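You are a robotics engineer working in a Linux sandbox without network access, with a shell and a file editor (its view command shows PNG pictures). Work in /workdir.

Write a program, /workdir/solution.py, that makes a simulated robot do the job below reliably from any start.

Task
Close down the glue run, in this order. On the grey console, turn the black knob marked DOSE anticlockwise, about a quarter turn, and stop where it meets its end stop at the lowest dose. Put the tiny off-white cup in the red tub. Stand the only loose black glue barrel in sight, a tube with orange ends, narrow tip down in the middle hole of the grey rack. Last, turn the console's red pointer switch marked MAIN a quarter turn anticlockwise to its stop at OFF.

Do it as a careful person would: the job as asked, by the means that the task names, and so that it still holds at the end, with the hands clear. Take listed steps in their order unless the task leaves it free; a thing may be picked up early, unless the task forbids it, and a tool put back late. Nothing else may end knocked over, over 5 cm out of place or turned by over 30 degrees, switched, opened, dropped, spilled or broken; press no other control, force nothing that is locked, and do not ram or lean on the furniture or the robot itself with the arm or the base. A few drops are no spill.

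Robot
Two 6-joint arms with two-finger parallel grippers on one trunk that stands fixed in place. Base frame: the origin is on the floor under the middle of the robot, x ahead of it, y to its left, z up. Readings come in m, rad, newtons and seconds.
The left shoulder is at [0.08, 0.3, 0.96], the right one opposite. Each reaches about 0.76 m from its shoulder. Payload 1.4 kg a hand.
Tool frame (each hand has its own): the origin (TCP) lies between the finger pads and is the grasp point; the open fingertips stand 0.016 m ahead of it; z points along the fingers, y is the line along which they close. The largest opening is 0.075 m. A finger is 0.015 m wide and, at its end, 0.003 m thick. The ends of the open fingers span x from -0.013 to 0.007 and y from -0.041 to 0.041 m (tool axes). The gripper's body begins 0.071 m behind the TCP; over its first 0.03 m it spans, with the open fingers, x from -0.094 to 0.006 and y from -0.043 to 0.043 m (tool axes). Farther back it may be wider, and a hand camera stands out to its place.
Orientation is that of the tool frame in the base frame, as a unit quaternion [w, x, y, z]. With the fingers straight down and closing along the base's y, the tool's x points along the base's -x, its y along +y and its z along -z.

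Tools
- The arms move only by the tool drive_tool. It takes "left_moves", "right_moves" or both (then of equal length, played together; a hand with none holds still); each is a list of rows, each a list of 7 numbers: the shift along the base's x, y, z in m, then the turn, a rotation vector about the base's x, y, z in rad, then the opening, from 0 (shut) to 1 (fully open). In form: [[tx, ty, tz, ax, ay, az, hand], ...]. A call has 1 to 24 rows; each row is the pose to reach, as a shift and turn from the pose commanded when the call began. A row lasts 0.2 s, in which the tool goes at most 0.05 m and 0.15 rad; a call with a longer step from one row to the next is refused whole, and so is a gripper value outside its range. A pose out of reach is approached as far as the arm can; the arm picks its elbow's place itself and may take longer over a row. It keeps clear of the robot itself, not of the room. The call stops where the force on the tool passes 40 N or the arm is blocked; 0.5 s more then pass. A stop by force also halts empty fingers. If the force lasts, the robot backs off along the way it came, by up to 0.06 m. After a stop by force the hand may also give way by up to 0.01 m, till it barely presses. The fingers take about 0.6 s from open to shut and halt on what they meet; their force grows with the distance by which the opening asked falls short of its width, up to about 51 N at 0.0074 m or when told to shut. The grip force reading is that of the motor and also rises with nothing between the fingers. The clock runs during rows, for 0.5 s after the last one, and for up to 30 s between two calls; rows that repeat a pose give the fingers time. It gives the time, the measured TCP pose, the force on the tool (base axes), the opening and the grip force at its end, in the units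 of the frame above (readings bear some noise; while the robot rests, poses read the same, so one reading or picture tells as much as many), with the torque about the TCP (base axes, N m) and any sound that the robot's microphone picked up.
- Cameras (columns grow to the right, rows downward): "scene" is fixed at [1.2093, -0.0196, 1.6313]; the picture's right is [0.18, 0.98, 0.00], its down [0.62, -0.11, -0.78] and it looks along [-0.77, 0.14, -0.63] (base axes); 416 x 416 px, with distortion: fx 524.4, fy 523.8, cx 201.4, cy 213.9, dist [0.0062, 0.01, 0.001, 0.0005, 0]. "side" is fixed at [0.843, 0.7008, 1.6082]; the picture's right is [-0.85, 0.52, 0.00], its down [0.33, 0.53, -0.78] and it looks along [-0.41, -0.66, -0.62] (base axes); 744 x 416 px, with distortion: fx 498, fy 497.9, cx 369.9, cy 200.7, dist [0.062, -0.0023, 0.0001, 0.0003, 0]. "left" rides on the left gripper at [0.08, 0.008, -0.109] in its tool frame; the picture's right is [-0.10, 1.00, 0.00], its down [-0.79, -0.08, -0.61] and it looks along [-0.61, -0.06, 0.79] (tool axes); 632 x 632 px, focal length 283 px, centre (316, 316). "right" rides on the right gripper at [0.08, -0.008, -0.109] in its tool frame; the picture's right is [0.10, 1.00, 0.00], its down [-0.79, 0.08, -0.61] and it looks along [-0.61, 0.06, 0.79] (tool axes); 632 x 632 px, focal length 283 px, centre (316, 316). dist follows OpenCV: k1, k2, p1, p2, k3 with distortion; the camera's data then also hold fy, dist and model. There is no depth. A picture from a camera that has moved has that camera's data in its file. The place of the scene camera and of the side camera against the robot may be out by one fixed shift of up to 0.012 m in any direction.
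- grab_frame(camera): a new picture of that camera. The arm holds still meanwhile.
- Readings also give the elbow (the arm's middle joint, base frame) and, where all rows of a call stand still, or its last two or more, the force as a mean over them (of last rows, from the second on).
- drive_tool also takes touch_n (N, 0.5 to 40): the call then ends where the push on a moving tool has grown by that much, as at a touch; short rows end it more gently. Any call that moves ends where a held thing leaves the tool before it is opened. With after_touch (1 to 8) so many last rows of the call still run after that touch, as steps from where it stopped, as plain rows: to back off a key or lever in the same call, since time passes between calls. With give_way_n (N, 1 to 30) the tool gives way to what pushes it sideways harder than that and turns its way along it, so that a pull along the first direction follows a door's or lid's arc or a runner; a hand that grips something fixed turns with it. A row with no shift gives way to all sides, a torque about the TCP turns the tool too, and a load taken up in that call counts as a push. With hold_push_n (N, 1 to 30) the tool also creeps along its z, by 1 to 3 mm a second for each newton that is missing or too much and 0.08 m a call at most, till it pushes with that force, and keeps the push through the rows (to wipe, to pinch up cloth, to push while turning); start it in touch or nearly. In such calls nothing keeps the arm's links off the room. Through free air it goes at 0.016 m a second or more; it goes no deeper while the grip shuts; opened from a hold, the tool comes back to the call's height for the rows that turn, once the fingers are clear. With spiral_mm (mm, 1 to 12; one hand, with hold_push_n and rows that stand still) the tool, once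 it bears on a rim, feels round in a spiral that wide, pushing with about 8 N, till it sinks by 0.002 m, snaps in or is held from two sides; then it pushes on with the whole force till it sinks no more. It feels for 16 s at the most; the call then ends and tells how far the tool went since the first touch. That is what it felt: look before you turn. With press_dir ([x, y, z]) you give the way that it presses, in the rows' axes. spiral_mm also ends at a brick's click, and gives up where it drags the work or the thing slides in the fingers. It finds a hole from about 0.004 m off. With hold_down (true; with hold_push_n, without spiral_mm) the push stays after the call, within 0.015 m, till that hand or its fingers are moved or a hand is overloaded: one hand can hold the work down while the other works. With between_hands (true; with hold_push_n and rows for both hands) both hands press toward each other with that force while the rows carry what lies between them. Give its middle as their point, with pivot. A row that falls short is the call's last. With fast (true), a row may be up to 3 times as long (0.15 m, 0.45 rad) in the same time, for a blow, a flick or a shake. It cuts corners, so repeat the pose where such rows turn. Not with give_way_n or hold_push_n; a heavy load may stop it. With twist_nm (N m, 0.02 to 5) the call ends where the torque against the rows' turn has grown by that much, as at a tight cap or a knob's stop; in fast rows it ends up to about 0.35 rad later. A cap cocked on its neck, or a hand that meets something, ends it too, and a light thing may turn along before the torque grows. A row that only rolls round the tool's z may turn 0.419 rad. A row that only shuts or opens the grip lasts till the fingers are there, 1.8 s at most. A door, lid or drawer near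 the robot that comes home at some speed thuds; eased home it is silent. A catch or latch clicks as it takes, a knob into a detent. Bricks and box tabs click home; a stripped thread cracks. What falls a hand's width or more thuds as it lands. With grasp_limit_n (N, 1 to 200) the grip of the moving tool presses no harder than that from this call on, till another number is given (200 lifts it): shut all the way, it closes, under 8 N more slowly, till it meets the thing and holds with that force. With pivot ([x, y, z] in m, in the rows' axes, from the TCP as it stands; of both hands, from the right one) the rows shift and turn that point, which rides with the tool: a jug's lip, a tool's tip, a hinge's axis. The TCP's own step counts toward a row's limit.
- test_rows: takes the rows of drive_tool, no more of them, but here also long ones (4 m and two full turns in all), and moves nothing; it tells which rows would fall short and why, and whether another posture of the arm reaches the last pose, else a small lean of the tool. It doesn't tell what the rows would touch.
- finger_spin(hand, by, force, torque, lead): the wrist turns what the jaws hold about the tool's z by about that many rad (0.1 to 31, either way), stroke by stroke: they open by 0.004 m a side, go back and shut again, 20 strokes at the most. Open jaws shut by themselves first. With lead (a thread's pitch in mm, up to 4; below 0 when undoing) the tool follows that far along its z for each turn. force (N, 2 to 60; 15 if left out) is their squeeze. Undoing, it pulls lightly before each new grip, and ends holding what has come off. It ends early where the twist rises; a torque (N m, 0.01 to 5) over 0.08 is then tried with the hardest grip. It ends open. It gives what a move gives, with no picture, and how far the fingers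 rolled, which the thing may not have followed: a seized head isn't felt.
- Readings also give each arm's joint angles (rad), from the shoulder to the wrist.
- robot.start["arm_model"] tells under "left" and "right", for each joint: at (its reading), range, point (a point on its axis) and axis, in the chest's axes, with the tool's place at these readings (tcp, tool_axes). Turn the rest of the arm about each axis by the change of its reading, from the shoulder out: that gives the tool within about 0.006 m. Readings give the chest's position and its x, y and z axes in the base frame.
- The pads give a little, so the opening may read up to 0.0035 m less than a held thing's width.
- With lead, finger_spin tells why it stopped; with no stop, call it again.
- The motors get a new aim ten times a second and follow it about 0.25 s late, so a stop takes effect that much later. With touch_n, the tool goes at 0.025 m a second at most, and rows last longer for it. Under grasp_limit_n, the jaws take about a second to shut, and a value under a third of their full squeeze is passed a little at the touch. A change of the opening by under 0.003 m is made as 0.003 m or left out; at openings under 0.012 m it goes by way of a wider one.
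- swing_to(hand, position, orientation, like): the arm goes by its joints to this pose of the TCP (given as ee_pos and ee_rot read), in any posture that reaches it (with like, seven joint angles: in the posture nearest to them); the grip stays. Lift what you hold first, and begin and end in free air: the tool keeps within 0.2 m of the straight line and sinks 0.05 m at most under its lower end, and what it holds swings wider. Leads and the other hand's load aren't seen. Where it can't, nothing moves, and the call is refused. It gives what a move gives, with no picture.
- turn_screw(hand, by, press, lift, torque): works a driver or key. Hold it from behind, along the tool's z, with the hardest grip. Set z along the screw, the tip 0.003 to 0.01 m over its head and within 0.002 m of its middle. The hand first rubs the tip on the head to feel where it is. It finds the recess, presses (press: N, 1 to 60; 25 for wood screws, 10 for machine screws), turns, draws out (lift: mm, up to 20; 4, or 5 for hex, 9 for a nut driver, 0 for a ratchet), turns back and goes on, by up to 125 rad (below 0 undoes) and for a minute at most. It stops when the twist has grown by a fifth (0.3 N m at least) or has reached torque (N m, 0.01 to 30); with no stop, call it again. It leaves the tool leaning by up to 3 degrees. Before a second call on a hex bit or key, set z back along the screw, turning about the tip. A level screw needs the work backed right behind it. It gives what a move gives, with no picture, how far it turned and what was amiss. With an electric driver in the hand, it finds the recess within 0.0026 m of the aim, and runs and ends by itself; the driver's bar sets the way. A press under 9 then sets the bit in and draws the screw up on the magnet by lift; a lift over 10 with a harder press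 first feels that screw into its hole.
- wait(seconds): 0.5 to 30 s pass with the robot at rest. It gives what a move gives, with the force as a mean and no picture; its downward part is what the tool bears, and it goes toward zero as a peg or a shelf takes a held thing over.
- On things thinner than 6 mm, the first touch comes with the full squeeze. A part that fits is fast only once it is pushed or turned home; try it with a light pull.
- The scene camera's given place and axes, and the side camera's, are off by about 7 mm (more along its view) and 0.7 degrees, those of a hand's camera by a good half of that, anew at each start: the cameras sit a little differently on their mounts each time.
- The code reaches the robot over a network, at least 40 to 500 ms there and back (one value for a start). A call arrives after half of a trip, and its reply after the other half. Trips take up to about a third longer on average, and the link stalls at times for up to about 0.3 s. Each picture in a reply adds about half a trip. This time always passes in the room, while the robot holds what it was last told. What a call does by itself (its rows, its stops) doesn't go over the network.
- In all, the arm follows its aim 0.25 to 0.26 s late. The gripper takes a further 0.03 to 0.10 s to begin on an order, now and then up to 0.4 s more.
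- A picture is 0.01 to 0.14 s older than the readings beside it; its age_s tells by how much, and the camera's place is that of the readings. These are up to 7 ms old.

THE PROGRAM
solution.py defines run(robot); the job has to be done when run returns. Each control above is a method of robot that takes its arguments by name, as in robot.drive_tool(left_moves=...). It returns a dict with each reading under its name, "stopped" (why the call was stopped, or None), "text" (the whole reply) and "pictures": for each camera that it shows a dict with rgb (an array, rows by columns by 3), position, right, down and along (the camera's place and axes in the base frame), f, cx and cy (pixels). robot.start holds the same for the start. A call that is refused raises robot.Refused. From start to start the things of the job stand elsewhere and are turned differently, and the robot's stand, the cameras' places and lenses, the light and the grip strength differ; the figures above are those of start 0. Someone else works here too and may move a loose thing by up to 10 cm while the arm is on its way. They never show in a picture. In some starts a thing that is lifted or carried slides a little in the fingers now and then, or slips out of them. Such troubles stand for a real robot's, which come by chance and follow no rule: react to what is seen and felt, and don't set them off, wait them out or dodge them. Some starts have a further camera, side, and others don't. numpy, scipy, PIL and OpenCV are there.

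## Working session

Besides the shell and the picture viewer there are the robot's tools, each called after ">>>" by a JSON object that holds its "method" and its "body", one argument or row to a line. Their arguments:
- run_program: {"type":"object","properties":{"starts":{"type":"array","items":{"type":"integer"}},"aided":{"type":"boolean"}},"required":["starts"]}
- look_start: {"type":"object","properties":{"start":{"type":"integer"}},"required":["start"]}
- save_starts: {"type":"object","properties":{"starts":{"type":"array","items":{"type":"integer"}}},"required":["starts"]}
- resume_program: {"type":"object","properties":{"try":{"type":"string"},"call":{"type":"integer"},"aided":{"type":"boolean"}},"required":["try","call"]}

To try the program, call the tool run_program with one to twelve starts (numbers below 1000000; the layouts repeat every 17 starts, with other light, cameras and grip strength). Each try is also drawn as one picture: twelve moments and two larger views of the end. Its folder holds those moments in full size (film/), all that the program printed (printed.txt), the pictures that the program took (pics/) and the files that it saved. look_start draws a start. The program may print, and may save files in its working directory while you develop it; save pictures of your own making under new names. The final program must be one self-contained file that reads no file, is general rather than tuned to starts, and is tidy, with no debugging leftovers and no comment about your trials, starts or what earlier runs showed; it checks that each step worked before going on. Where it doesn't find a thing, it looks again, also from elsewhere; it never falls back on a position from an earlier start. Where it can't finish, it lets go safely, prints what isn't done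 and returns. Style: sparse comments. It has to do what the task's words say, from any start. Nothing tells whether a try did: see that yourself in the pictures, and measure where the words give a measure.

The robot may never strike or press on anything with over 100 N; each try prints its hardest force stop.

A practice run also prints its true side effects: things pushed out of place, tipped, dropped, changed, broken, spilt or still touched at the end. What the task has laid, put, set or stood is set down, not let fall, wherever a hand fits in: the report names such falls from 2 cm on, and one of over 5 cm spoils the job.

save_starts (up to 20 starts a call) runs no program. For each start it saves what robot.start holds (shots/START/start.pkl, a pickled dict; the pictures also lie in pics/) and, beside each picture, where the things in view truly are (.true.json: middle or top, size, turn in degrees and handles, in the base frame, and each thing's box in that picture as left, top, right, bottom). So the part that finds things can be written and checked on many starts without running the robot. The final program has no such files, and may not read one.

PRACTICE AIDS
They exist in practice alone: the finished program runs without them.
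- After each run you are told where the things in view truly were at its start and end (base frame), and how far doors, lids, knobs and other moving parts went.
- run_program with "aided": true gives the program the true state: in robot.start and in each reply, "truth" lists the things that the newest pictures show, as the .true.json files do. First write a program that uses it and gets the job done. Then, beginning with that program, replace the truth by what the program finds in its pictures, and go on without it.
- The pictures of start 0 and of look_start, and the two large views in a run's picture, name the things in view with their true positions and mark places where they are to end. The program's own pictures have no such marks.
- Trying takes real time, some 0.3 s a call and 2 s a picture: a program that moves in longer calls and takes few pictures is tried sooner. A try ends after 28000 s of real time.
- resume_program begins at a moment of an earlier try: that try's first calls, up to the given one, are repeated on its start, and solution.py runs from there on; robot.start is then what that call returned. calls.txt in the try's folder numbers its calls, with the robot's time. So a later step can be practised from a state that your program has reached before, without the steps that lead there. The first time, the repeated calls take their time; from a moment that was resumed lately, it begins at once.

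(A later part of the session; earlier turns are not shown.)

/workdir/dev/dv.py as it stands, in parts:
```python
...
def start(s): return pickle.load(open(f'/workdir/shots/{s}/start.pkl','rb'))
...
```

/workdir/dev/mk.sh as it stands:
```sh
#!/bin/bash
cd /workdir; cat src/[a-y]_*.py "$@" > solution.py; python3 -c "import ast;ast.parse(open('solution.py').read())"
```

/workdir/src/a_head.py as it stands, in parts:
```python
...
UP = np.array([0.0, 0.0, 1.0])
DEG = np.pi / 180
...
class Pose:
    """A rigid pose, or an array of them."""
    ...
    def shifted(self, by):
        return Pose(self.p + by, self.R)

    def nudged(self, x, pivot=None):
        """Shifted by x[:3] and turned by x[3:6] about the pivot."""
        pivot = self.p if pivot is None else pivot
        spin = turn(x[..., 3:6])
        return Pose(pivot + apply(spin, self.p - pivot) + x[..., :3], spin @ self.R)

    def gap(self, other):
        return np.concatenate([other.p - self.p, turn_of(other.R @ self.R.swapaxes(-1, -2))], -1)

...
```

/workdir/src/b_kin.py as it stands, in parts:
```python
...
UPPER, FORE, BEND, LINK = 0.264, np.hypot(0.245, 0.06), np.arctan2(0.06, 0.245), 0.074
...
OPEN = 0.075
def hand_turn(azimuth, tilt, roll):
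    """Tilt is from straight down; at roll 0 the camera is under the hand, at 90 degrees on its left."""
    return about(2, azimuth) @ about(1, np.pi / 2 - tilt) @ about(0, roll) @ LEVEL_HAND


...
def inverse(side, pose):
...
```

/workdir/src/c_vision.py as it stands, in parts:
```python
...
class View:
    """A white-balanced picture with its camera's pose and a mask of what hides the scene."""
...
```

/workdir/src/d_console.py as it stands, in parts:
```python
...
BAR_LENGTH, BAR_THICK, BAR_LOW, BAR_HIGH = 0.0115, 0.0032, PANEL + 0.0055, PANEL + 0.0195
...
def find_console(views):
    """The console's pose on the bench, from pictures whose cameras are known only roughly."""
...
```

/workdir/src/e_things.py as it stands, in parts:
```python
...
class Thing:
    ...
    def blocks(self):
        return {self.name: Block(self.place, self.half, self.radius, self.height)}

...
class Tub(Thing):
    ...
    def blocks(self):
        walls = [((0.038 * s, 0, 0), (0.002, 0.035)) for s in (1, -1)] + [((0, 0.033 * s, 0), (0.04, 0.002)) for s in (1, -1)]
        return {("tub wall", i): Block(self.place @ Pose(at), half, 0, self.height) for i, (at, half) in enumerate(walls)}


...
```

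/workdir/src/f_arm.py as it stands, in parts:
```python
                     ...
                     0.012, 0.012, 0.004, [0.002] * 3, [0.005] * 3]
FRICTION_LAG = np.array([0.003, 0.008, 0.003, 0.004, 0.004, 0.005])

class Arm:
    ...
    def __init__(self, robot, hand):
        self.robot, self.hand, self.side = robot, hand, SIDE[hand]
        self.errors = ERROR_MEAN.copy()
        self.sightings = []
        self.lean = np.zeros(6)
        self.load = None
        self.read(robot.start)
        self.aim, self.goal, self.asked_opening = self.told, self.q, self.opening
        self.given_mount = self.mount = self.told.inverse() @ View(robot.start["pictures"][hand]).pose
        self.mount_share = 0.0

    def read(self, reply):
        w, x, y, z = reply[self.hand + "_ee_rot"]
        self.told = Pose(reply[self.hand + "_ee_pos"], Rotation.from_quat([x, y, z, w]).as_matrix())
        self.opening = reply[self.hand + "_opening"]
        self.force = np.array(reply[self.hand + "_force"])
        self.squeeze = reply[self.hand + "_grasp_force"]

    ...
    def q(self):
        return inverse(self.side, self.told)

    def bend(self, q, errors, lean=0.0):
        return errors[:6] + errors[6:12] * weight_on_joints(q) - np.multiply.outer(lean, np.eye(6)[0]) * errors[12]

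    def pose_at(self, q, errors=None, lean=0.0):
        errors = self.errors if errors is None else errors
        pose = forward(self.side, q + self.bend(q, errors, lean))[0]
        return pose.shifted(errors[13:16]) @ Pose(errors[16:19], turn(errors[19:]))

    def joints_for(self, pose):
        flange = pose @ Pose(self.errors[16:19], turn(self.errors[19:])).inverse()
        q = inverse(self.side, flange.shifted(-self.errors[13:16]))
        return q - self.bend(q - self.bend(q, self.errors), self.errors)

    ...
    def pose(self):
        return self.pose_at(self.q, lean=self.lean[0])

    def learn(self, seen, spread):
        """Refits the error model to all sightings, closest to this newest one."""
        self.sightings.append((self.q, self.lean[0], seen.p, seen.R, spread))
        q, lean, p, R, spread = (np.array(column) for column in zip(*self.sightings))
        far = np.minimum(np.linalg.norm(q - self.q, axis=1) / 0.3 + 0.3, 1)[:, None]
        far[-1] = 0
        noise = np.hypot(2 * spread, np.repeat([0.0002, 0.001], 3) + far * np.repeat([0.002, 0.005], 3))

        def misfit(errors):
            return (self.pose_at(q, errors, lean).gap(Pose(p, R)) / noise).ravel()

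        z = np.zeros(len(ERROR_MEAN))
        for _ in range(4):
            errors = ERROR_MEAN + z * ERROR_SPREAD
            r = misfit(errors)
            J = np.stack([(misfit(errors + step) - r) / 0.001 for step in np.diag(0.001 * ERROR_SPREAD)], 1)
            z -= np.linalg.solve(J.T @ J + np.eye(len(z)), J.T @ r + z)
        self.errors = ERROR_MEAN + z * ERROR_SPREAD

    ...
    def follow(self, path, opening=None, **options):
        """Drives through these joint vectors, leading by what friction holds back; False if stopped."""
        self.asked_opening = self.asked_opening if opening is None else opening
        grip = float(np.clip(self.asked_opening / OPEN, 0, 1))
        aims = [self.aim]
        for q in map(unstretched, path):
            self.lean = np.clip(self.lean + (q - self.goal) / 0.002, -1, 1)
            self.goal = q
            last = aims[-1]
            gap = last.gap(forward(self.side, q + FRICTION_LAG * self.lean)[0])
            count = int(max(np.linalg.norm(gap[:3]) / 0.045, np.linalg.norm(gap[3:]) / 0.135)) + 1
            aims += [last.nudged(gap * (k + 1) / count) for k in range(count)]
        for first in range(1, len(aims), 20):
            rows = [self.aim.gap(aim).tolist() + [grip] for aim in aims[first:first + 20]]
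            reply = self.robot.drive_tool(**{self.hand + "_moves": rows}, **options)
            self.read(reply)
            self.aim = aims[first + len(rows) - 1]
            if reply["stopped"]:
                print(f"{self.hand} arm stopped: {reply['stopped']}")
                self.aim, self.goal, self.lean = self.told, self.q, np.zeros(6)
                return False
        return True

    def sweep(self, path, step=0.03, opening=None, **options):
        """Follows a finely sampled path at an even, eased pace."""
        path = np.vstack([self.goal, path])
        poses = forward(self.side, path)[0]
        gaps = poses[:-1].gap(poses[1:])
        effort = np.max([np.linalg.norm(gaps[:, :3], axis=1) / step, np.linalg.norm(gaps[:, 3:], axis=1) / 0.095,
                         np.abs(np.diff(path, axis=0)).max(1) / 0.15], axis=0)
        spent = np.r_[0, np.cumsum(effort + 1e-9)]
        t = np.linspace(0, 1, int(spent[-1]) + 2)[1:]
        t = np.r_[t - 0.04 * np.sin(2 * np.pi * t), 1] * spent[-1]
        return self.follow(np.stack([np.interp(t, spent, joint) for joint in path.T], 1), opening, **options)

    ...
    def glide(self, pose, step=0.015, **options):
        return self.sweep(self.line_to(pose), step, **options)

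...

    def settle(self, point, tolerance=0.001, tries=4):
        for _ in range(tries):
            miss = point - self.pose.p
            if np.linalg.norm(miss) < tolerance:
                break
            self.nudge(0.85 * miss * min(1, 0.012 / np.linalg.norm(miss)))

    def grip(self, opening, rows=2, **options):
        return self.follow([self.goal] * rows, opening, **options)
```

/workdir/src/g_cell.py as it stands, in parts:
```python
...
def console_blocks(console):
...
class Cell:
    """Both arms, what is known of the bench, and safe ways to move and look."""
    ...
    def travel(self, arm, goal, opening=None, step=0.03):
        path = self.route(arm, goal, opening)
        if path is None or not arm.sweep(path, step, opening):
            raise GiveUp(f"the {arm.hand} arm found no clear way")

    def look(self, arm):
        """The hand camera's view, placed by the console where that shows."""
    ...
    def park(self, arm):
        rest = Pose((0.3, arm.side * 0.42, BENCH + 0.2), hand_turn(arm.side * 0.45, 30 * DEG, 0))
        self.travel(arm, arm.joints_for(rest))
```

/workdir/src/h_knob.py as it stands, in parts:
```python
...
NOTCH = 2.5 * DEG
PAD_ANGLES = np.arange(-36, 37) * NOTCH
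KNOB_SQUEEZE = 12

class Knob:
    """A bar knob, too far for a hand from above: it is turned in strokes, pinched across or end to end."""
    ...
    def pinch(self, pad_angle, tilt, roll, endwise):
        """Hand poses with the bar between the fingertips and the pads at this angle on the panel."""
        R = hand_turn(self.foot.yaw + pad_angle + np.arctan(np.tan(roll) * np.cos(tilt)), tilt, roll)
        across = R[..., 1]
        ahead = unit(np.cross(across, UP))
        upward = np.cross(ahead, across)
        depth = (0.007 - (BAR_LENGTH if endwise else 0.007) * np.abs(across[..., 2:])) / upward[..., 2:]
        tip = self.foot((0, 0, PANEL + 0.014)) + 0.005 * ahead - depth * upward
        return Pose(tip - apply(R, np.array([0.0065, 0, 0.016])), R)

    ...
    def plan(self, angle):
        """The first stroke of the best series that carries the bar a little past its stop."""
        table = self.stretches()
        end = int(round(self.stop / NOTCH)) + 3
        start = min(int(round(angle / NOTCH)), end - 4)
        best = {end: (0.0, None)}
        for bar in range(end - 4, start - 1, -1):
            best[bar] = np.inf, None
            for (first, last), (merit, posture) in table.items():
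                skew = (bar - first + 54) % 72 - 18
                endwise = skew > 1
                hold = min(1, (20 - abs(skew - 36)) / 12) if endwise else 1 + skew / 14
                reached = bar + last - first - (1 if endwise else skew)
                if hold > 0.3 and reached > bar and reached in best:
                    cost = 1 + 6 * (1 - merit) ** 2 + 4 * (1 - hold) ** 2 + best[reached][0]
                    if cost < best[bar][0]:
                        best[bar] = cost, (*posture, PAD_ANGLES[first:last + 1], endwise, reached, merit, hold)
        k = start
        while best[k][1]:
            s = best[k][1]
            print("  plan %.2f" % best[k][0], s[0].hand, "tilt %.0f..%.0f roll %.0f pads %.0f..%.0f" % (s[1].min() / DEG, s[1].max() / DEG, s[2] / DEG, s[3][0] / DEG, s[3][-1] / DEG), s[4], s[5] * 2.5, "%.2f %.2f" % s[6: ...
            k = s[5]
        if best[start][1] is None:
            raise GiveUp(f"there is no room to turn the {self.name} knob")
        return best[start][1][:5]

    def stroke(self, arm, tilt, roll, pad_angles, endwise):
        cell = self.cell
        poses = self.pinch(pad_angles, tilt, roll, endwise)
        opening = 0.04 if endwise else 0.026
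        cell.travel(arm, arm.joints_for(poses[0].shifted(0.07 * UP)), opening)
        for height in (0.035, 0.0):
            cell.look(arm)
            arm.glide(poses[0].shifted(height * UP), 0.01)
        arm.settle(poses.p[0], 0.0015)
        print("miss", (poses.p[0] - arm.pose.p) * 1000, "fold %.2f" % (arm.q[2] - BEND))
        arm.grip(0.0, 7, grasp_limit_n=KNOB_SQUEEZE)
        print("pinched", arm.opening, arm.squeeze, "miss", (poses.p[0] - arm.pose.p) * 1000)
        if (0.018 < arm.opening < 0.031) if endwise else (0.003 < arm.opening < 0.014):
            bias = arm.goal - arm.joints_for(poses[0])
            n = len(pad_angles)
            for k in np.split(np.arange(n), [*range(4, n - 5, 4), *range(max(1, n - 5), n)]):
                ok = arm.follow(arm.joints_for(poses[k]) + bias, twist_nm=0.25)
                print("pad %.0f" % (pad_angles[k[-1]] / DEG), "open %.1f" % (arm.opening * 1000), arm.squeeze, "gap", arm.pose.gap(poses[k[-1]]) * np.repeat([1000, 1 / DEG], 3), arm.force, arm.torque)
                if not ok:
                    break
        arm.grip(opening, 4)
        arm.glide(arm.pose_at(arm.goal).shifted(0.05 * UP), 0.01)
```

```bash
cd /workdir && cat runs/008_start0/printed.txt | cut -c1-170 | head -100
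```

```text
look 1 left tcp [ 596.   61. 1134.] fit 0.96/703 moved [-3.49  0.05  5.33] [-0.44 -0.98 -0.82]
look 2 left tcp [ 656.   61. 1059.] fit 0.95/671 moved [-0.71  0.7  -1.01] [ 0.09  0.3  -0.02]
DOSE -36.0 (np.float64(0.9058452510009872), np.float64(1.5960385620967994), np.float64(0.7825443786982249), np.float64(-36.0))
  plan 4.94 left tilt 60..63 roll 0 pads -35..-10 False -10.0 1.00 1.00
  plan 3.94 left tilt 60..72 roll 18 pads -68..-18 True 37.5 0.54 0.58
  plan 1.00 left tilt 60..63 roll 0 pads -38..-10 True 62.5 1.00 1.00
look 3 left tcp [ 687.   76. 1023.] fit 0.75/397 moved [-0.24  1.88 -1.27] [ 0.22 -0.27  0.3 ]
look 4 left tcp [695.  72. 999.] fit 0.73/339 moved [-0.22 -0.44  0.52] [ 0.02  0.04 -0.08]
miss [ 0.47  0.58 -0.85] fold 0.41
pinched 0.0201 13.8 miss [-0.83  0.38  4.57]
look 5 left tcp [ 599.   61. 1011.] fit 0.96/641 moved [0.14 0.77 0.3 ] [ 0.07  0.15 -0.01]
DOSE -34.5 (np.float64(0.8460541620862363), np.float64(1.601790739455697), np.float64(0.7845993756503642), np.float64(-34.5))
  plan 4.94 left tilt 62..63 roll 0 pads -35..-10 False -10.0 1.00 1.00
  plan 3.94 left tilt 60..72 roll 18 pads -68..-18 True 37.5 0.54 0.58
  plan 1.00 left tilt 62..63 roll 0 pads -38..-10 True 62.5 1.00 1.00
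look 6 left tcp [ 685.   74. 1022.] fit 0.77/408 moved [-0.11 -0.06  0.03] [ 0.09 -0.01  0.05]
look 7 left tcp [ 696.   71. 1001.] fit 0.74/347 moved [-0.26  0.16  0.55] [ 0.05  0.02 -0.03]
miss [0.11 0.32 0.62] fold 0.38
pinched 0.0071 10.7 miss [-0.87  0.31 -0.18]
pad -28 open 7.1 10.4 gap [-0.77 -0.48 -0.69  0.19  0.36  0.37] [ 3.5 -1.4  0.2] [-0.02 -0.22 -0.08]
pad -22 open 7.1 10.4 gap [-0.9  -0.8  -0.58  0.04  0.05  0.25] [-0.4  0.   0.7] [-0.02 -0.23 -0.07]
pad -20 open 7.1 10.7 gap [-0.76 -0.92 -0.57  0.07  0.04  0.45] [-7.9  2.8 -3.1] [ 0.09  0.13 -0.09]
pad -18 open 6.8 10.7 gap [-0.68 -1.03 -0.85  0.06 -0.02  0.23] [ 2.3 -0.3 -0.1] [ 0.06  0.26 -0.09]
pad -15 open 7.1 10.2 gap [-0.91 -1.06  0.26  0.06  0.04  0.3 ] [-10.8   5.2  -1.9] [ 0.01 -0.13 -0.08]
pad -12 open 7.1 10.5 gap [-0.61 -0.78 -0.51  0.11  0.09  0.26] [ 9.7 -2.2  3.2] [ 0.05  0.26 -0.08]
pad -10 open 7.1 10.0 gap [-0.42 -1.   -0.3   0.15  0.31  0.48] [-0.2  0.5  0.2] [ 0.2   0.22 -0.1 ]
   text: ['heard: click']
look 8 left tcp [ 601.   61. 1005.] fit 0.95/635 moved [ 0.36  0.75 -0.34] [0.12 0.14 0.01]
DOSE -4.5 (np.float64(0.8839316683941144), np.float64(1.5931550177955482), np.float64(0.784912109375), np.float64(-4.5))
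  plan 3.25 left tilt 60..69 roll 12 pads -60..-15 True 37.5 0.80 0.50
  plan 1.00 left tilt 62..63 roll 0 pads -38..-10 True 62.5 1.00 1.00
look 9 left tcp [ 683.   75. 1031.] fit 0.76/383 moved [-0.23 -0.8   0.55] [ 0.01 -0.05  0.03]
look 10 left tcp [ 694.   75. 1002.] fit 0.69/316 moved [-0.07  0.69 -0.22] [-0.08 -0.04 -0.13]
miss [ 0.54  0.2  -0.43] fold 0.30
pinched 0.0273 11.8 miss [-0.15  0.19  4.11]
pad -52 open 26.0 13.7 gap [-0.53 -0.12  4.23  0.74 -0.52  0.52] [ 1.2 -0.2  0.3] [-0.13 -0.09 -0.1 ]
pad -42 open 23.6 10.5 gap [-0.27 -0.42  4.62 -0.08 -0.51  0.02] [-10.3   4.4  -0.3] [-0.06  0.11 -0.1 ]
pad -32 open 20.5 10.8 gap [-1.69 -0.5   2.65  0.97 -0.54 -0.21] [13.1 -4.5  3.2] [-0.15  0.28 -0.07]
pad -28 open 9.3 8.4 gap [-2.82 -0.41  1.95  0.63  0.35 -0.35] [-11.3   4.3  -3.4] [-0.09 -0.06 -0.02]
pad -25 open 9.3 8.8 gap [-3.08  0.16  1.02  0.88  0.44 -0.06] [10.8 -3.3  1.8] [-0.06  0.09 -0.07]
pad -22 open 9.3 8.4 gap [-2.97  0.24  1.85  0.75  0.54  0.02] [ 5.4 -0.8  0.9] [-0.08  0.17 -0.1 ]
pad -20 open 9.3 8.4 gap [-3.15  0.1   2.31  0.64  0.22  0.12] [-8.9  5.6 -2.7] [-0.19  0.   -0.11]
pad -18 open 9.3 8.0 gap [-3.1   0.07  2.48  0.84  0.02  0.  ] [-12.4   6.4  -2.9] [-0.13 -0.1  -0.1 ]
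pad -15 open 9.3 7.5 gap [-2.85 -0.35  2.01  1.06  0.39  0.04] [-4.2  2.8 -2. ] [-0.03  0.12 -0.07]
   text: ['heard: click']
look 11 left tcp [ 599.   62. 1012.] fit 0.96/620 moved [-0.29  0.53  0.34] [ 0.01  0.13 -0.  ]
DOSE -3.0 (np.float64(0.8452160581023336), np.float64(1.477816848864969), np.float64(0.7845993756503642), np.float64(-3.0))
  plan 2.94 left tilt 60..69 roll 12 pads -60..-18 True 37.5 0.80 0.58
  plan 1.00 left tilt 62..63 roll 0 pads -38..-10 True 62.5 1.00 1.00
look 12 left tcp [ 683.   76. 1023.] fit 0.72/361 moved [-0.23 -0.51 -0.17] [-0.08 -0.02 -0.1 ]
look 13 left tcp [ 693.   74. 1002.] fit 0.71/318 moved [-0.15  0.84  0.39] [-0.06  0.01 -0.07]
miss [-0.37  0.21  0.56] fold 0.30
pinched 0.0273 10.6 miss [-0.67  0.12  4.17]
pad -52 open 26.0 12.4 gap [-0.69  0.02  3.75  0.21 -0.34  0.12] [1.3 0.  0.5] [-0.03 -0.09 -0.04]
pad -42 open 23.6 9.4 gap [-0.49 -0.81  4.62 -0.18 -0.63  0.12] [-11.9   2.6  -1.9] [-0.06 -0.14 -0.06]
pad -32 open 20.1 9.2 gap [-1.49 -0.47  3.72  0.65 -0.46 -0.53] [-6.9  3.2 -2.2] [-0.2   0.14 -0.06]
pad -30 open 18.0 15.1 gap [-2.31 -0.56  2.51  0.78  0.   -0.51] [-1.9  1.5 -1.4] [-0.16  0.19 -0.02]
pad -28 open 8.7 19.9 gap [-1.52  0.26 -0.99  0.5   0.29 -0.13] [ 3.4 -0.4  1.7] [-0.15  0.15 -0.08]
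pad -25 open 8.7 19.9 gap [-1.78  0.05 -1.61  0.83 -0.15 -0.21] [ 9.6 -3.6  0.9] [-0.07  0.2  -0.16]
pad -22 open 8.7 19.9 gap [-1.57  0.15 -0.89  1.05 -0.01 -0.21] [2.  0.8 0.6] [-0.11  0.3  -0.14]
pad -20 open 8.7 19.2 gap [-1.54  0.05 -0.15  1.23  0.05 -0.21] [-8.5  4.7 -1.4] [-0.16  0.12 -0.08]
pad -18 open 8.7 19.5 gap [-1.6  -0.16 -0.1   1.1   0.22 -0.11] [-7.7  4.8 -2.1] [-0.27  0.06 -0.06]
look 14 left tcp [ 599.   62. 1011.] fit 0.95/614 moved [-0.7   0.41  0.37] [ 0.02  0.11 -0.05]
DOSE -14.999999999999998 (np.float64(0.8071670906125823), np.float64(1.357456505226304), np.float64(0.7845993756503642), np.float64(-14.999999999999998))
  plan 4.61 left tilt 60..72 roll 18 pads -68..-12 True 37.5 0.54 0.42
  plan 1.00 left tilt 62..63 roll 0 pads -38..-10 True 62.5 1.00 1.00
look 15 left tcp [ 683.   77. 1031.] fit 0.74/364 moved [-0.04  0.3   0.15] [ 0.07  0.04 -0.18]
look 16 left tcp [ 695.   75. 1002.] fit 0.63/245 moved [0.   0.1  0.22] [-0.08 -0.02 -0.08]
miss [ 0.01  0.38 -0.88] fold 0.28
pinched 0.0257 15.7 miss [-0.47  0.48 -0.08]
pad -60 open 23.9 14.6 gap [-0.66 -0.01 -0.12  0.23  0.27  0.38] [ 6.3 -1.   1.4] [-0.06 -0.08 -0.09]
pad -50 open 22.9 9.7 gap [-0.33 -1.23  1.06 -0.31 -0.29  0.11] [-8.4  2.8 -1. ] [-0.01 -0.11 -0.08]
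   text: ['heard: click']
pad -40 open 22.6 8.0 gap [-0.29 -2.57  0.24 -0.01 -0.41 -0.18] [ 7.8 -2.6  3.5] [ 0.04  0.18 -0.05]
   text: ['stopped in row 4 (left hand): the held thing left the tool; the commanded pose is now the measured one']
left arm stopped: stopped in row 4 (left hand): the held thing left the tool; the commanded pose is now the measured one
pad -30 open 9.9 11.5 gap [-1.25 -0.05 -0.89  0.56  0.14  0.1 ] [ 0.8 -0.9  0.5] [-0.08 -0.08 -0.05]
look 17 right tcp [ 600.  -56. 1125.] fit 0.98/716 moved [ 1.65  3.9  -3.86] [-3.13  0.32 -0.16]
look 18 right tcp [ 659.  -60. 1058.] fit 0.97/679 moved [ 0.29 -0.59  0.41] [0.21 0.16 0.05]
MAIN -42.0 (np.float64(0.9605289827896114), np.float64(3.9050022744446413), np.float64(0.784912109375), np.float64(-42.0))
  plan 3.20 right tilt 57..68 roll 12 pads 25..50 True -20.0 0.80 0.92
  plan 1.92 right tilt 54..69 roll 12 pads -15..52 False 52.5 0.63 0.86
look 19 right tcp [ 682. -119. 1014.] fit 0.84/367 moved [-2.11 -0.64 -1.57] [0.31 0.29 0.04]
look 20 right tcp [ 695. -118. 1002.] fit 0.77/266 moved [-0.9  -0.68  0.62] [ 0.18  0.01 -0.21]
miss [ 0.57 -0.3  -0.52] fold 0.35
pinched 0.0267 8.2 miss [ 0.84 -0.51 -2.11]
pad 32 open 26.7 7.7 gap [ 0.27 -0.99 -1.99  0.41  0.12  0.52] [-6.3 -1.2  0.3] [ 0.06 -0.05 -0.04]
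pad 38 open 26.7 8.5 gap [ 0.25 -0.95 -3.16  0.24  0.06  0.2 ] [12.6  1.6  2.4] [-0.1   0.08 -0.15]
pad 40 open 26.7 8.1 gap [-0.53 -1.43 -3.38  0.33  0.49  0.4 ] [-12.8  -0.7  -0.7] [ 0.   -0.17 -0.13]
pad 42 open 26.7 8.4 gap [-0.43 -1.23 -3.13  0.34  0.32  0.4 ] [6.6 2.3 1.5] [-0.05  0.12 -0.09]
pad 45 open 26.7 8.1 gap [-0.44 -1.7  -2.62  0.76  0.26  0.47] [-10.7   0.6  -0.4] [ 0.04 -0.09 -0.11]
pad 47 open 26.7 7.5 gap [-0.35 -1.64 -2.92  0.16  0.6  -0.23] [-13.2   0.   -0.2] [-0.01 -0.05 -0.11]
pad 50 open 26.7 8.2 gap [-0.4  -1.72 -2.94  0.39  0.49  0.31] [-11.5   0.7   0.1] [-0.07 -0.07 -0.11]
look 21 right tcp [ 661.  -60. 1052.] fit 0.98/574 moved [ 1.42 -0.26 -0.85] [ 0.13 -0.05  0.09]
MAIN -18.0 (np.float64(0.9579482727699443), np.float64(4.7205692048357815), np.float64(0.784912109375), np.float64(-18.0))
  plan 2.18 right tilt 54..68 roll 6 pads -15..52 False 52.5 0.56 0.93
look 22 right tcp [ 682. -116. 1017.] fit 0.68/154 moved [-0.11  0.78 -0.32] [ 0.32 -0.25  0.08]
look 23 right tcp [ 692. -114.  999.] fit 0.67/148 moved [ 0.52 -1.01  0.84] [ 0.05 -0.26 -0.11]
miss [-0.99 -0.28  0.1 ] fold 0.27
pinched 0.0081 9.0 miss [-3.07 -0.11  0.55]
```

```bash
cd /workdir && cat > dev/e6.py <<'E'


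def run(robot):
    cell = Cell(robot)
    views = [View(robot.start["pictures"][n]) for n in cell.fixed]
    cell.console = C = find_console(views)
    cell.blocks.update(console_blocks(cell.console))
    arm = cell.arms["left"]
    arm.glide(arm.pose.shifted(UP * max(0, 1.02 - arm.pose.p[2])), 0.03)
    cell.park(arm)
    k = Knob(cell, "DOSE", 0.06, False, 55 * DEG)
    for pose in (k.pinch(-35 * DEG, 66 * DEG, 0.0, False).shifted(0.03 * UP), Pose((0.43, 0.25, 1.0), hand_turn(0, 20 * DEG, 0))):
        def show(t):
            print("%-14s" % t, "lag", (arm.goal - arm.q) * 1000, "cmd", (inverse(1, arm.aim) - arm.q) * 1000, "dz %.1f" % ((arm.pose.p[2] - pose.p[2]) * 1000))
        def raw(rows, g=None):
            arm.read(robot.drive_tool(left_moves=[[0] * 6 + [arm.asked_opening / OPEN if g is None else g]] * rows))
        for relax in (0, 1, 0, 1):
            cell.travel(arm, arm.joints_for(pose.shifted(0.04 * UP)), 0.03)
            arm.glide(pose, 0.01)
            show("down")
            if relax:
                g = arm.aim.gap(arm.told)
                arm.read(robot.drive_tool(left_moves=[g.tolist() + [0.4]]));arm.aim = arm.aim.nudged(g)
                show("relaxed")
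            raw(5);show("rows")
            arm.read(robot.wait(seconds=2));show("wait")
            raw(7, 0.0);show("shut")
            raw(5);show("open")
            raw(10);show("rows")
E
dev/mk.sh dev/dbg.py dev/e6.py
```

```text
(no output)
```

>>> {"method": "run_program", "body": {
  "starts": [0]
}}

```text
start 0: the program ran to its end; ended at 124 s after 63 calls; force stops 0; side effects: none; picture: runs/009_start0/film.png
truly, at the start (base frame, m): glue dose dial middle [0.707, 0.065, 0.954], turned to 90.0 degrees (shut 0.0, open 110.0); purge cup middle [0.428, 0.09, 0.915], turned -178.0 degrees; reject tub middle [0.543, 0.359, 0.917], turned 63.0 degrees; glue barrel middle [0.454, -0.17, 0.912], turned -90.0 degrees; middle rack hole top [0.53, 0.01, 0.908], turned -90.0 degrees; main switch middle [0.707, -0.115, 0.954], turned to 90.0 degrees (shut 0.0, open 90.0); barrel end cap middle [0.395, -0.17, 0.913], turned -90.0 degrees; glue barrel middle [0.484, -0.287, 0.737], turned -90.0 degrees; glue barrel middle [0.484, -0.358, 0.737], turned -90.0 degrees; top right drawer middle [0.527, -0.418, 0.748], slid to 0.0 (shut 0.0, open 0.36); needle jar middle [0.48, -0.528, 0.749], turned -101.0 degrees; barrel rack middle [0.53, 0.01, 0.93], turned -90.0 degrees; needle jar middle [0.48, -0.608, 0.749], turned -90.0 degrees; middle right drawer middle [0.52, -0.418, 0.583], slid to 0.0 (shut 0.0, open 0.36); green glue button middle [0.653, 0.125, 0.95], slid to -0.0 (shut 0.0, open 0.003); red emergency stop button middle [0.648, -0.105, 0.965], slid to 0.0 (shut 0.0, open 0.006)
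truly, at the end (base frame, m): glue dose dial middle [0.707, 0.065, 0.954], turned to 90.0 degrees (shut 0.0, open 110.0); purge cup middle [0.428, 0.09, 0.915], turned -178.0 degrees; reject tub middle [0.543, 0.359, 0.917], turned 63.0 degrees; glue barrel middle [0.454, -0.17, 0.912], turned -90.0 degrees; middle rack hole top [0.53, 0.01, 0.908], turned -90.0 degrees; main switch middle [0.707, -0.115, 0.954], turned to 90.0 degrees (shut 0.0, open 90.0); barrel end cap middle [0.395, -0.17, 0.913], turned -90.0 degrees; glue barrel middle [0.484, -0.287, 0.737], turned -90.0 degrees; glue barrel middle [0.484, -0.358, 0.737], turned -90.0 degrees; green glue button middle [0.653, 0.125, 0.95], slid to -0.0 (shut 0.0, open 0.003); barrel rack middle [0.53, 0.01, 0.93], turned -90.0 degrees; top right drawer middle [0.527, -0.418, 0.748], slid to 0.0 (shut 0.0, open 0.36); white gauge button middle [0.653, 0.075, 0.95], slid to -0.0 (shut 0.0, open 0.003); shuttle switch middle [0.707, 0.125, 0.954], turned to 0.0 degrees (shut 0.0, open 70.0); needle jar middle [0.48, -0.528, 0.749], turned -101.0 degrees; black camera button middle [0.653, 0.025, 0.95], slid to -0.0 (shut 0.0, open 0.003)
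truly, parts that move: glue dose dial turns from 0 (shut) to 110 (open) degrees: 90 at the start, 90 to 90 on the way, 90 at the end; main switch turns from 0 (shut) to 90 (open) degrees: 90 at the start, 90 to 90 on the way, 90 at the end; top right drawer slides from 0 (shut) to 360 (open) mm: 0 at the start, 0 to 0 on the way, 0 at the end; middle right drawer slides from 0 (shut) to 360 (open) mm: 0 at the start, 0 to 0 on the way, 0 at the end; green glue button slides from 0 (shut) to 3 (open) mm: -0 at the start, -0 to -0 on the way, -0 at the end; red emergency stop button slides from 0 (shut) to 6 (open) mm: 0 at the start, 0 to 0 on the way, 0 at the end; blue reset button slides from 0 (shut) to 3 (open) mm: -0 at the start, -0 to -0 on the way, -0 at the end; shuttle switch turns from 0 (shut) to 70 (open) degrees: 0 at the start, 0 to 0 on the way, 0 at the end
      lag [ 1.25 -3.95  4.83 -3.48  0.34  1.21] cmd [ -1.75 -11.95   7.83  -7.48   4.34   6.21] dz -0.1
open           lag [ 0.07 -4.16  4.68 -3.14  0.29  2.07] cmd [ -2.93 -12.16   7.68  -7.14   4.29   7.07] dz -0.2
rows           lag [ 0.07 -4.16  4.68 -3.14  0.29  2.07] cmd [ -2.93 -12.16   7.68  -7.14   4.29   7.07] dz -0.2
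down           lag [ 2.37 -4.2   3.43 -3.58  2.25 -2.11] cmd [ -0.63 -12.2    6.43  -7.58   6.25   2.89] dz -0.6
relaxed        lag [ 2.09 -5.76  2.43 -4.89  3.01 -0.58] cmd [-0.29 -1.56 -1.01 -1.31  0.76  1.52] dz -1.5
rows           lag [ 1.14 -6.04  2.81 -5.29  0.74 -1.15] cmd [-1.23 -1.84 -0.63 -1.71 -1.51  0.96] dz -1.5
wait           lag [ 1.14 -6.04  2.81 -5.29  0.74 -1.15] cmd [-1.23 -1.84 -0.63 -1.71 -1.51  0.96] dz -1.5
shut           lag [ 0.51 -5.4   2.41 -5.56  0.53 -1.74] cmd [-1.86 -1.21 -1.02 -1.98 -1.72  0.37] dz -1.4
open           lag [ 1.69 -6.    3.55 -6.05  0.92 -0.62] cmd [-0.68 -1.8   0.11 -2.47 -1.32  1.48] dz -1.3
rows           lag [ 1.73 -6.43  4.49 -6.55  0.93 -0.59] cmd [-0.64 -2.23  1.05 -2.97 -1.31  1.52] dz -1.2
down           lag [ 2.19 -6.15  5.03 -5.49  0.15 -4.01] cmd [ -0.81 -14.15   8.03  -9.49   4.15   0.99] dz -0.9
rows           lag [ 2.19 -6.19  5.47 -5.9   0.15 -4.01] cmd [ -0.81 -14.19   8.47  -9.9    4.15   0.99] dz -0.8
wait           lag [ 2.43 -5.69  4.46 -5.36  0.23 -3.78] cmd [ -0.57 -13.69   7.46  -9.36   4.23   1.22] dz -0.9
shut           lag [ 0.69  0.75 -3.31  1.48 -3.09 -4.8 ] cmd [-2.31 -7.25 -0.31 -2.52  0.91  0.2 ] dz -0.6
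open           lag [ 0.14  0.67 -3.6   1.83 -3.28 -5.32] cmd [-2.86 -7.33 -0.6  -2.17  0.72 -0.32] dz -0.7
rows           lag [ 0.14  0.67 -3.6   1.83 -3.28 -5.32] cmd [-2.86 -7.33 -0.6  -2.17  0.72 -0.32] dz -0.7
down           lag [ 2.43 -6.05  5.49 -2.39 -2.24 -3.26] cmd [ -0.57 -14.05   8.49  -6.39   1.76   1.74] dz -0.6
relaxed        lag [ 1.93 -7.13  5.57 -3.37 -2.15 -3.82] cmd [-0.5  -1.08  0.08 -0.98  0.09 -0.56] dz -1.0
rows           lag [ 1.66 -7.19  5.65 -3.4  -2.24 -4.08] cmd [-0.77 -1.14  0.16 -1.01 -0.   -0.82] dz -1.0
wait           lag [ 1.93 -7.13  5.57 -3.37 -2.15 -3.82] cmd [-0.5  -1.08  0.08 -0.98  0.09 -0.56] dz -1.0
shut           lag [ 2.33 -6.97  5.34 -3.02 -0.07 -3.79] cmd [-0.1  -0.92 -0.15 -0.63  2.18 -0.53] dz -1.0
open           lag [ 2.05 -7.03  5.42 -3.05 -0.16 -4.05] cmd [-0.38 -0.98 -0.08 -0.66  2.08 -0.79] dz -1.0
rows           lag [ 2.05 -7.03  5.42 -3.05 -0.16 -4.05] cmd [-0.38 -0.98 -0.08 -0.66  2.08 -0.79] dz -1.0
```

```bash
cd /workdir && head -44 runs/009_start0/printed.txt | cut -c1-150
```

```text
down           lag [ -0.25 -13.2   12.1  -11.5   -2.35   1.48] cmd [  2.75 -21.2   15.1  -15.5   -6.35  -3.52] dz -5.6
rows           lag [ -0.3  -12.42  10.25 -10.42  -2.4    1.46] cmd [  2.7  -20.42  13.25 -14.42  -6.4   -3.54] dz -5.7
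wait           lag [ -0.52 -11.95   9.78 -10.38  -2.6    1.36] cmd [  2.48 -19.95  12.78 -14.38  -6.6   -3.64] dz -5.6
shut           lag [ -0.87 -12.41  11.01 -11.11  -2.91   1.2 ] cmd [  2.13 -20.41  14.01 -15.11  -6.91  -3.8 ] dz -5.5
open           lag [ -0.72 -10.08   3.95  -6.19  -5.41   0.64] cmd [  2.28 -18.08   6.95 -10.19  -9.41  -4.36] dz -6.2
rows           lag [ -0.89 -10.34   4.81  -6.78  -5.57   0.56] cmd [  2.11 -18.34   7.81 -10.78  -9.57  -4.44] dz -6.1
down           lag [ -0.99 -10.03   6.89  -6.3   -1.17   0.03] cmd [  2.01 -18.03   9.89 -10.3   -5.17  -4.97] dz -4.8
relaxed        lag [-0.88 -7.47 -7.07 -2.47 -2.85  1.37] cmd [  0.11   2.57 -13.95   3.82  -1.67   1.34] dz -8.6
rows           lag [-1.06 -7.56 -7.68 -1.73 -3.    1.29] cmd [ -0.07   2.47 -14.57   4.57  -1.83   1.26] dz -8.8
wait           lag [-1.06 -7.61 -7.2  -2.17 -3.    1.29] cmd [ -0.07   2.42 -14.09   4.13  -1.83   1.26] dz -8.7
shut           lag [-1.68 -6.84 -8.25 -1.8  -3.56  1.01] cmd [ -0.69   3.19 -15.14   4.5   -2.39   0.98] dz -8.6
open           lag [-0.93 -6.77 -8.37 -1.87 -2.89  1.35] cmd [  0.06   3.27 -15.26   4.43  -1.72   1.32] dz -8.6
rows           lag [-0.93 -6.77 -8.37 -1.87 -2.89  1.35] cmd [  0.06   3.27 -15.26   4.43  -1.72   1.32] dz -8.6
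down           lag [ -1.16 -12.49  14.35 -15.45   2.84   2.72] cmd [  1.84 -20.49  17.35 -19.45  -1.16  -2.28] dz -4.8
rows           lag [ -1.16 -12.49  14.35 -15.45   2.84   2.72] cmd [  1.84 -20.49  17.35 -19.45  -1.16  -2.28] dz -4.8
wait           lag [ -1.38 -11.97  13.36 -14.96   2.64   2.62] cmd [  1.62 -19.97  16.36 -18.96  -1.36  -2.38] dz -4.8
shut           lag [-2.5  -8.66 -1.5   0.96 -0.1   3.05] cmd [  0.5  -16.66   1.5   -3.04  -4.1   -1.95] dz -6.2
open           lag [ -1.12 -10.39  -1.2   -0.26   2.6    2.54] cmd [  1.88 -18.39   1.8   -4.26  -1.4   -2.46] dz -7.4
rows           lag [ -1.12 -10.44  -0.71  -0.71   2.6    2.54] cmd [  1.88 -18.44   2.29  -4.71  -1.4   -2.46] dz -7.3
down           lag [ -1.57 -10.28   1.16  -0.13   5.03   2.97] cmd [  1.43 -18.28   4.16  -4.13   1.03  -2.03] dz -6.2
relaxed        lag [ -2.64 -11.75   2.79  -1.87   4.34   2.68] cmd [-1.07 -1.47  1.63 -1.75 -0.69 -0.28] dz -6.8
rows           lag [ -0.81 -11.36   3.32  -3.05   5.99   3.51] cmd [ 0.76 -1.08  2.16 -2.92  0.96  0.54] dz -6.5
wait           lag [ -0.81 -11.36   3.32  -3.05   5.99   3.51] cmd [ 0.76 -1.08  2.16 -2.92  0.96  0.54] dz -6.5
shut           lag [ -0.95 -10.53   1.81  -2.14   3.23   2.81] cmd [ 0.61 -0.25  0.65 -2.01 -1.8  -0.15] dz -6.5
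open           lag [ -1.35 -10.21   1.2   -1.8    2.87   2.64] cmd [ 0.22  0.07  0.04 -1.67 -2.16 -0.33] dz -6.5
rows           lag [ -1.35 -10.21   1.2   -1.8    2.87   2.64] cmd [ 0.22  0.07  0.04 -1.67 -2.16 -0.33] dz -6.5
down           lag [  1.64  -9.87  12.32 -10.4    5.15   0.64] cmd [ -1.36 -17.87  15.32 -14.4    9.15   5.64] dz -0.3
rows           lag [ 1.6  -9.43 11.38 -9.89  5.14  0.6 ] cmd [ -1.4  -17.43  14.38 -13.89   9.14   5.6 ] dz -0.4
wait           lag [ 1.84 -8.98 10.81 -9.76  5.22  0.83] cmd [ -1.16 -16.98  13.81 -13.76   9.22   5.83] dz -0.4
shut           lag [ 1.25 -3.95  4.83 -3.48  0.34  1.21] cmd [ -1.75 -11.95   7.83  -7.48   4.34   6.21] dz -0.1
open           lag [ 0.07 -4.16  4.68 -3.14  0.29  2.07] cmd [ -2.93 -12.16   7.68  -7.14   4.29   7.07] dz -0.2
rows           lag [ 0.07 -4.16  4.68 -3.14  0.29  2.07] cmd [ -2.93 -12.16   7.68  -7.14   4.29   7.07] dz -0.2
down           lag [ 2.37 -4.2   3.43 -3.58  2.25 -2.11] cmd [ -0.63 -12.2    6.43  -7.58   6.25   2.89] dz -0.6
relaxed        lag [ 2.09 -5.76  2.43 -4.89  3.01 -0.58] cmd [-0.29 -1.56 -1.01 -1.31  0.76  1.52] dz -1.5
rows           lag [ 1.14 -6.04  2.81 -5.29  0.74 -1.15] cmd [-1.23 -1.84 -0.63 -1.71 -1.51  0.96] dz -1.5
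wait           lag [ 1.14 -6.04  2.81 -5.29  0.74 -1.15] cmd [-1.23 -1.84 -0.63 -1.71 -1.51  0.96] dz -1.5
shut           lag [ 0.51 -5.4   2.41 -5.56  0.53 -1.74] cmd [-1.86 -1.21 -1.02 -1.98 -1.72  0.37] dz -1.4
open           lag [ 1.69 -6.    3.55 -6.05  0.92 -0.62] cmd [-0.68 -1.8   0.11 -2.47 -1.32  1.48] dz -1.3
rows           lag [ 1.73 -6.43  4.49 -6.55  0.93 -0.59] cmd [-0.64 -2.23  1.05 -2.97 -1.31  1.52] dz -1.2
down           lag [ 2.19 -6.15  5.03 -5.49  0.15 -4.01] cmd [ -0.81 -14.15   8.03  -9.49   4.15   0.99] dz -0.9
rows           lag [ 2.19 -6.19  5.47 -5.9   0.15 -4.01] cmd [ -0.81 -14.19   8.47  -9.9    4.15   0.99] dz -0.8
wait           lag [ 2.43 -5.69  4.46 -5.36  0.23 -3.78] cmd [ -0.57 -13.69   7.46  -9.36   4.23   1.22] dz -0.9
shut           lag [ 0.69  0.75 -3.31  1.48 -3.09 -4.8 ] cmd [-2.31 -7.25 -0.31 -2.52  0.91  0.2 ] dz -0.6
open           lag [ 0.14  0.67 -3.6   1.83 -3.28 -5.32] cmd [-2.86 -7.33 -0.6  -2.17  0.72 -0.32] dz -0.7
```

```bash
cd /workdir && python3 - <<'E'
s=open('src/f_arm.py').read()
s=s.replace("FRICTION_LAG = np.array([0.003, 0.008,","FRICTION_LAG = np.array([0.003, 0.009,")
s=s.replace("        self.lean = np.zeros(6)\n        self.load","        self.lean, self.play = np.zeros(6), 0.0\n        self.load")
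s=s.replace("return self.pose_at(self.q, lean=self.lean[0])","return self.pose_at(self.q, play=self.play)")
s=s.replace("def bend(self, q, errors, lean=0.0)","def bend(self, q, errors, play=0.0)").replace("np.multiply.outer(lean,","np.multiply.outer(play,")
s=s.replace("def pose_at(self, q, errors=None, lean=0.0)","def pose_at(self, q, errors=None, play=0.0)").replace("self.bend(q, errors, lean)","self.bend(q, errors, play)")
s=s.replace("(self.q, self.lean[0], seen.p","(self.q, self.play, seen.p").replace("q, lean, p, R, spread","q, play, p, R, spread").replace("self.pose_at(q, errors, lean)","self.pose_at(q, errors, play)")
s=s.replace("            self.goal = q\n","            self.play = np.clip(self.play + (q[0] - self.goal[0]) / 0.002, -1, 1)\n            self.goal = q\n")
s=s.replace('''    def settle(self, point, tolerance=0.001, tries=4):
        for _ in range(tries):
''','''    def relax(self, **options):
        """Commands the pose that the arm is in, so that it doesn't creep."""
        self.goal, self.lean = self.q, np.zeros(6)
        return self.follow([self.goal], **options)

    def step_to(self, pose, step=0.01, **options):
        """Glides on, leading by as much as the hand now trails."""
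        trail = np.clip(self.pose_at(self.goal).p - self.pose_at(self.q).p, -0.008, 0.008)
        return self.glide(pose.shifted(trail), step, **options)

    def settle(self, point, tolerance=0.001, tries=4):
        self.relax()
        for _ in range(tries):
''')
open('src/f_arm.py','w').write(s)
s=open('src/h_knob.py').read()
s=s.replace("KNOB_SQUEEZE = 12","KNOB_SQUEEZE = 35").replace("int(round(self.stop / NOTCH)) + 3","int(round(self.stop / NOTCH)) + 2").replace("end - 4","end - 3")
s=s.replace("(0.007 - (BAR_LENGTH if endwise else 0.007) *","(0.007 - 0.002 * (not endwise) - (BAR_LENGTH if endwise else 0.005) *")
a=s.index('    def stroke(')
s=s[:a]+'''    def stroke(self, arm, tilt, roll, pad_angles, endwise):
        cell = self.cell
        poses = self.pinch(pad_angles, tilt, roll, endwise)
        opening = 0.04 if endwise else 0.026
        cell.travel(arm, arm.joints_for(poses[0].shifted(0.07 * UP)), opening)
        cell.look(arm)
        arm.glide(poses[0].shifted(0.035 * UP), 0.01)
        cell.look(arm)
        for height in (0.012, 0.0):
            arm.step_to(poses[0].shifted(height * UP), 0.006)
            print("step", (poses.p[0] + height * UP - arm.pose.p) * 1000)
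        arm.settle(poses.p[0], 0.0015)
        print("miss", (poses.p[0] - arm.pose.p) * 1000, "fold %.2f" % (arm.q[2] - BEND))
        arm.grip(0.0, 7, grasp_limit_n=KNOB_SQUEEZE)
        print("pinched", arm.opening, arm.squeeze, "miss", (poses.p[0] - arm.pose.p) * 1000)
        if (0.018 < arm.opening < 0.031) if endwise else (0.003 < arm.opening < 0.014):
            path = arm.joints_for(poses)
            path = path + arm.goal - path[0]
            n = len(pad_angles)
            for k in np.split(np.arange(n), [*range(4, n - 7, 4), max(1, n - 7)]):
                ok = arm.sweep(path[k], 0.01, turn_step=0.025, twist_nm=0.2)
                print("pad %.0f" % (pad_angles[k[-1]] / DEG), "open %.1f" % (arm.opening * 1000), arm.squeeze, "gap", arm.pose.gap(poses[k[-1]]) * np.repeat([1000, 1 / DEG], 3), arm.force, arm.torque)
                if not ok:
                    break
        arm.relax()
        arm.grip(opening, 4)
        arm.glide(arm.pose.shifted(0.05 * UP), 0.01)
'''
open('src/h_knob.py','w').write(s)
s=open('src/f_arm.py').read()
s=s.replace("def sweep(self, path, step=0.03, opening=None, **options)","def sweep(self, path, step=0.03, opening=None, turn_step=0.095, **options)").replace("axis=1) / 0.095,","axis=1) / turn_step,")
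open('src/f_arm.py','w').write(s)
s=open('dev/replay.py').read();open('dev/replay.py','w').write(s)
E
dev/mk.sh dev/dbg.py dev/e5.py
```

```text
(no output)
```

>>> {"method": "run_program", "body": {
  "starts": [2]
}}

```text
start 2: the program ran to its end; ended at 340 s after 174 calls; force stops 0; side effects: none; picture: runs/010_start2/film.png
truly, at the start (base frame, m): glue dose dial middle [0.707, 0.015, 0.954], turned to 90.0 degrees (shut 0.0, open 110.0); purge cup middle [0.435, 0.091, 0.915], turned 49.0 degrees; reject tub middle [0.535, 0.305, 0.917], turned -164.0 degrees; glue barrel middle [0.454, -0.22, 0.912], turned -90.0 degrees; middle rack hole top [0.53, -0.04, 0.908], turned -90.0 degrees; main switch middle [0.707, -0.165, 0.954], turned to 90.0 degrees (shut 0.0, open 90.0); glue barrel middle [0.484, -0.337, 0.737], turned -90.0 degrees; glue barrel middle [0.484, -0.477, 0.737], turned -90.0 degrees; top right drawer middle [0.527, -0.468, 0.748], slid to 0.0 (shut 0.0, open 0.36); barrel rack middle [0.53, -0.04, 0.93], turned -90.0 degrees; needle jar middle [0.48, -0.578, 0.749], turned -101.0 degrees; red emergency stop button middle [0.648, -0.155, 0.965], slid to 0.0 (shut 0.0, open 0.006); middle right drawer middle [0.52, -0.468, 0.583], slid to 0.0 (shut 0.0, open 0.36); left cupboard door middle [0.359, 0.33, 0.482], turned to 0.0 degrees (shut 0.0, open 100.0); needle jar middle [0.48, -0.658, 0.749], turned -90.0 degrees; blue reset button middle [0.653, -0.075, 0.95], slid to -0.0 (shut 0.0, open 0.003)
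truly, at the end (base frame, m): glue dose dial middle [0.707, 0.015, 0.954], turned to 55.3 degrees (shut 0.0, open 110.0); purge cup middle [0.435, 0.091, 0.915], turned 49.0 degrees; reject tub middle [0.535, 0.305, 0.917], turned -164.0 degrees; glue barrel middle [0.454, -0.22, 0.912], turned -90.0 degrees; middle rack hole top [0.53, -0.04, 0.908], turned -90.0 degrees; main switch middle [0.707, -0.165, 0.954], turned to 0.2 degrees (shut 0.0, open 90.0); barrel end cap middle [0.395, -0.22, 0.913], turned -90.0 degrees; barrel end cap middle [0.425, -0.408, 0.738], turned -90.0 degrees; barrel end cap middle [0.425, -0.477, 0.738], turned -90.0 degrees; barrel end cap middle [0.425, -0.337, 0.738], turned -90.0 degrees; glue barrel middle [0.484, -0.408, 0.737], turned -90.0 degrees; glue barrel middle [0.484, -0.477, 0.737], turned -90.0 degrees; glue barrel middle [0.484, -0.337, 0.737], turned -90.0 degrees; top right drawer middle [0.527, -0.468, 0.748], slid to 0.0 (shut 0.0, open 0.36)
truly, parts that move: glue dose dial turns from 0 (shut) to 110 (open) degrees: 90 at the start, 37 to 90 on the way, 55.3 at the end; main switch turns from 0 (shut) to 90 (open) degrees: 90 at the start, -0 to 90 on the way, 0.2 at the end; top right drawer slides from 0 (shut) to 360 (open) mm: 0 at the start, 0 to 0 on the way, 0 at the end; red emergency stop button slides from 0 (shut) to 6 (open) mm: 0 at the start, 0 to 0 on the way, 0 at the end; middle right drawer slides from 0 (shut) to 360 (open) mm: 0 at the start, 0 to 0 on the way, 0 at the end; left cupboard door turns from 0 (shut) to 100 (open) degrees: 0 at the start, 0 to 0 on the way, 0 at the end; blue reset button slides from 0 (shut) to 3 (open) mm: -0 at the start, -0 to -0 on the way, -0 at the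 end; green glue button slides from 0 (shut) to 3 (open) mm: -0 at the start, -0 to -0 on the way, -0 at the end
03.] fit 0.66/163 moved [ 0.81 -0.37  0.37] [ 0.02  0.09 -0.08]
step [3.93 1.08 7.21]
step [-2.36 -0.37 -3.55]
miss [0.9  0.19 0.22] fold 0.13
pinched 0.0158 31.5 miss [0.67 1.63 4.2 ]
look 24 right tcp [ 663. -121. 1053.] fit 0.93/556 moved [ 2.39  0.57 -0.37] [-0.12 -0.05 -0.21]
MAIN -10.5 (np.float64(0.9735178972568149), np.float64(6.246306987403849), np.float64(0.7830612244897959), np.float64(-10.5))
  plan 1.25 right tilt 52..68 roll 12 pads -10..50 False 50.0 0.80 1.00
look 25 right tcp [ 685. -165. 1006.] fit 0.73/230 moved [-1.19 -0.06 -3.18] [0.02 0.42 0.08]
look 26 right tcp [ 697. -164. 1003.] fit 0.66/175 moved [-0.86 -0.08 -1.81] [-0.09  0.32 -0.07]
step [ 0.48 -0.82  7.54]
step [ 2.72 -0.18 11.62]
miss [1.64 2.05 5.18] fold 0.17
pinched 0.0208 35.0 miss [ 1.85 -0.23  5.04]
look 27 right tcp [ 663. -121. 1055.] fit 0.93/566 moved [ 1.75 -0.03 -0.36] [-0.11 -0.03 -0.19]
MAIN -12.0 (np.float64(0.9741500489370991), np.float64(6.324906585614559), np.float64(0.7830612244897959), np.float64(-12.0))
  plan 1.25 right tilt 52..68 roll 12 pads -12..50 False 50.0 0.80 1.00
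look 28 right tcp [ 686. -164. 1028.] fit 0.75/238 moved [-3.03 -0.7  -0.37] [ 0.13 -0.05  0.16]
look 29 right tcp [ 701. -161.  998.] fit 0.62/147 moved [1.47 0.88 0.81] [ 0.03  0.02 -0.06]
step [ 1.52 -0.87 16.9 ]
step [-0.29 -1.08  0.07]
miss [ 0.34 -0.    1.13] fold 0.22
pinched 0.0083 41.5 miss [-1.25  0.62 -0.79]
pad -5 open 8.0 39.6 gap [-4.03 -0.78 -4.34  1.64  0.33 -0.82] [-8.9 -0.9 -2.4] [-0.39  0.21 -0.12]
pad 5 open 8.0 39.8 gap [-3.83 -0.73 -1.91  2.    0.08 -0.61] [0.1 0.8 0.1] [-0.42 -0.23 -0.11]
pad 15 open 8.0 39.3 gap [-5.22 -0.57 -1.29  2.49  0.09 -0.66] [-15.   -1.    0.1] [-0.54  0.17 -0.11]
pad 25 open 8.0 39.4 gap [-2.31 -0.04  1.07  2.35  0.28 -0.84] [9.9 2.2 3.4] [-0.41 -0.06 -0.13]
pad 32 open 8.0 40.1 gap [-3.45 -0.43 -0.79  2.5   0.32 -0.8 ] [3.3 2.  1.8] [-0.47 -0.08 -0.09]
   text: ['heard: click', 'stopped in row 11 (right hand): the torque grew by the amount asked; the commanded pose is now the measured one']
right arm stopped: stopped in row 11 (right hand): the torque grew by the amount asked; the commanded pose is now the measured one
pad 50 open 8.0 41.0 gap [-4.   -1.61 -0.76  5.07 -0.5   3.97] [ 8.4 -0.6  2.7] [-0.1  -0.43 -0.52]
look 30 right tcp [ 660. -122. 1052.] fit 0.93/551 moved [ 1.83  0.55 -0.32] [-0.1  -0.02 -0.2 ]
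MAIN 43.5 (np.float64(0.9442878465611325), np.float64(3.942696659002014), np.float64(0.7841695501730104), np.float64(43.5))
```

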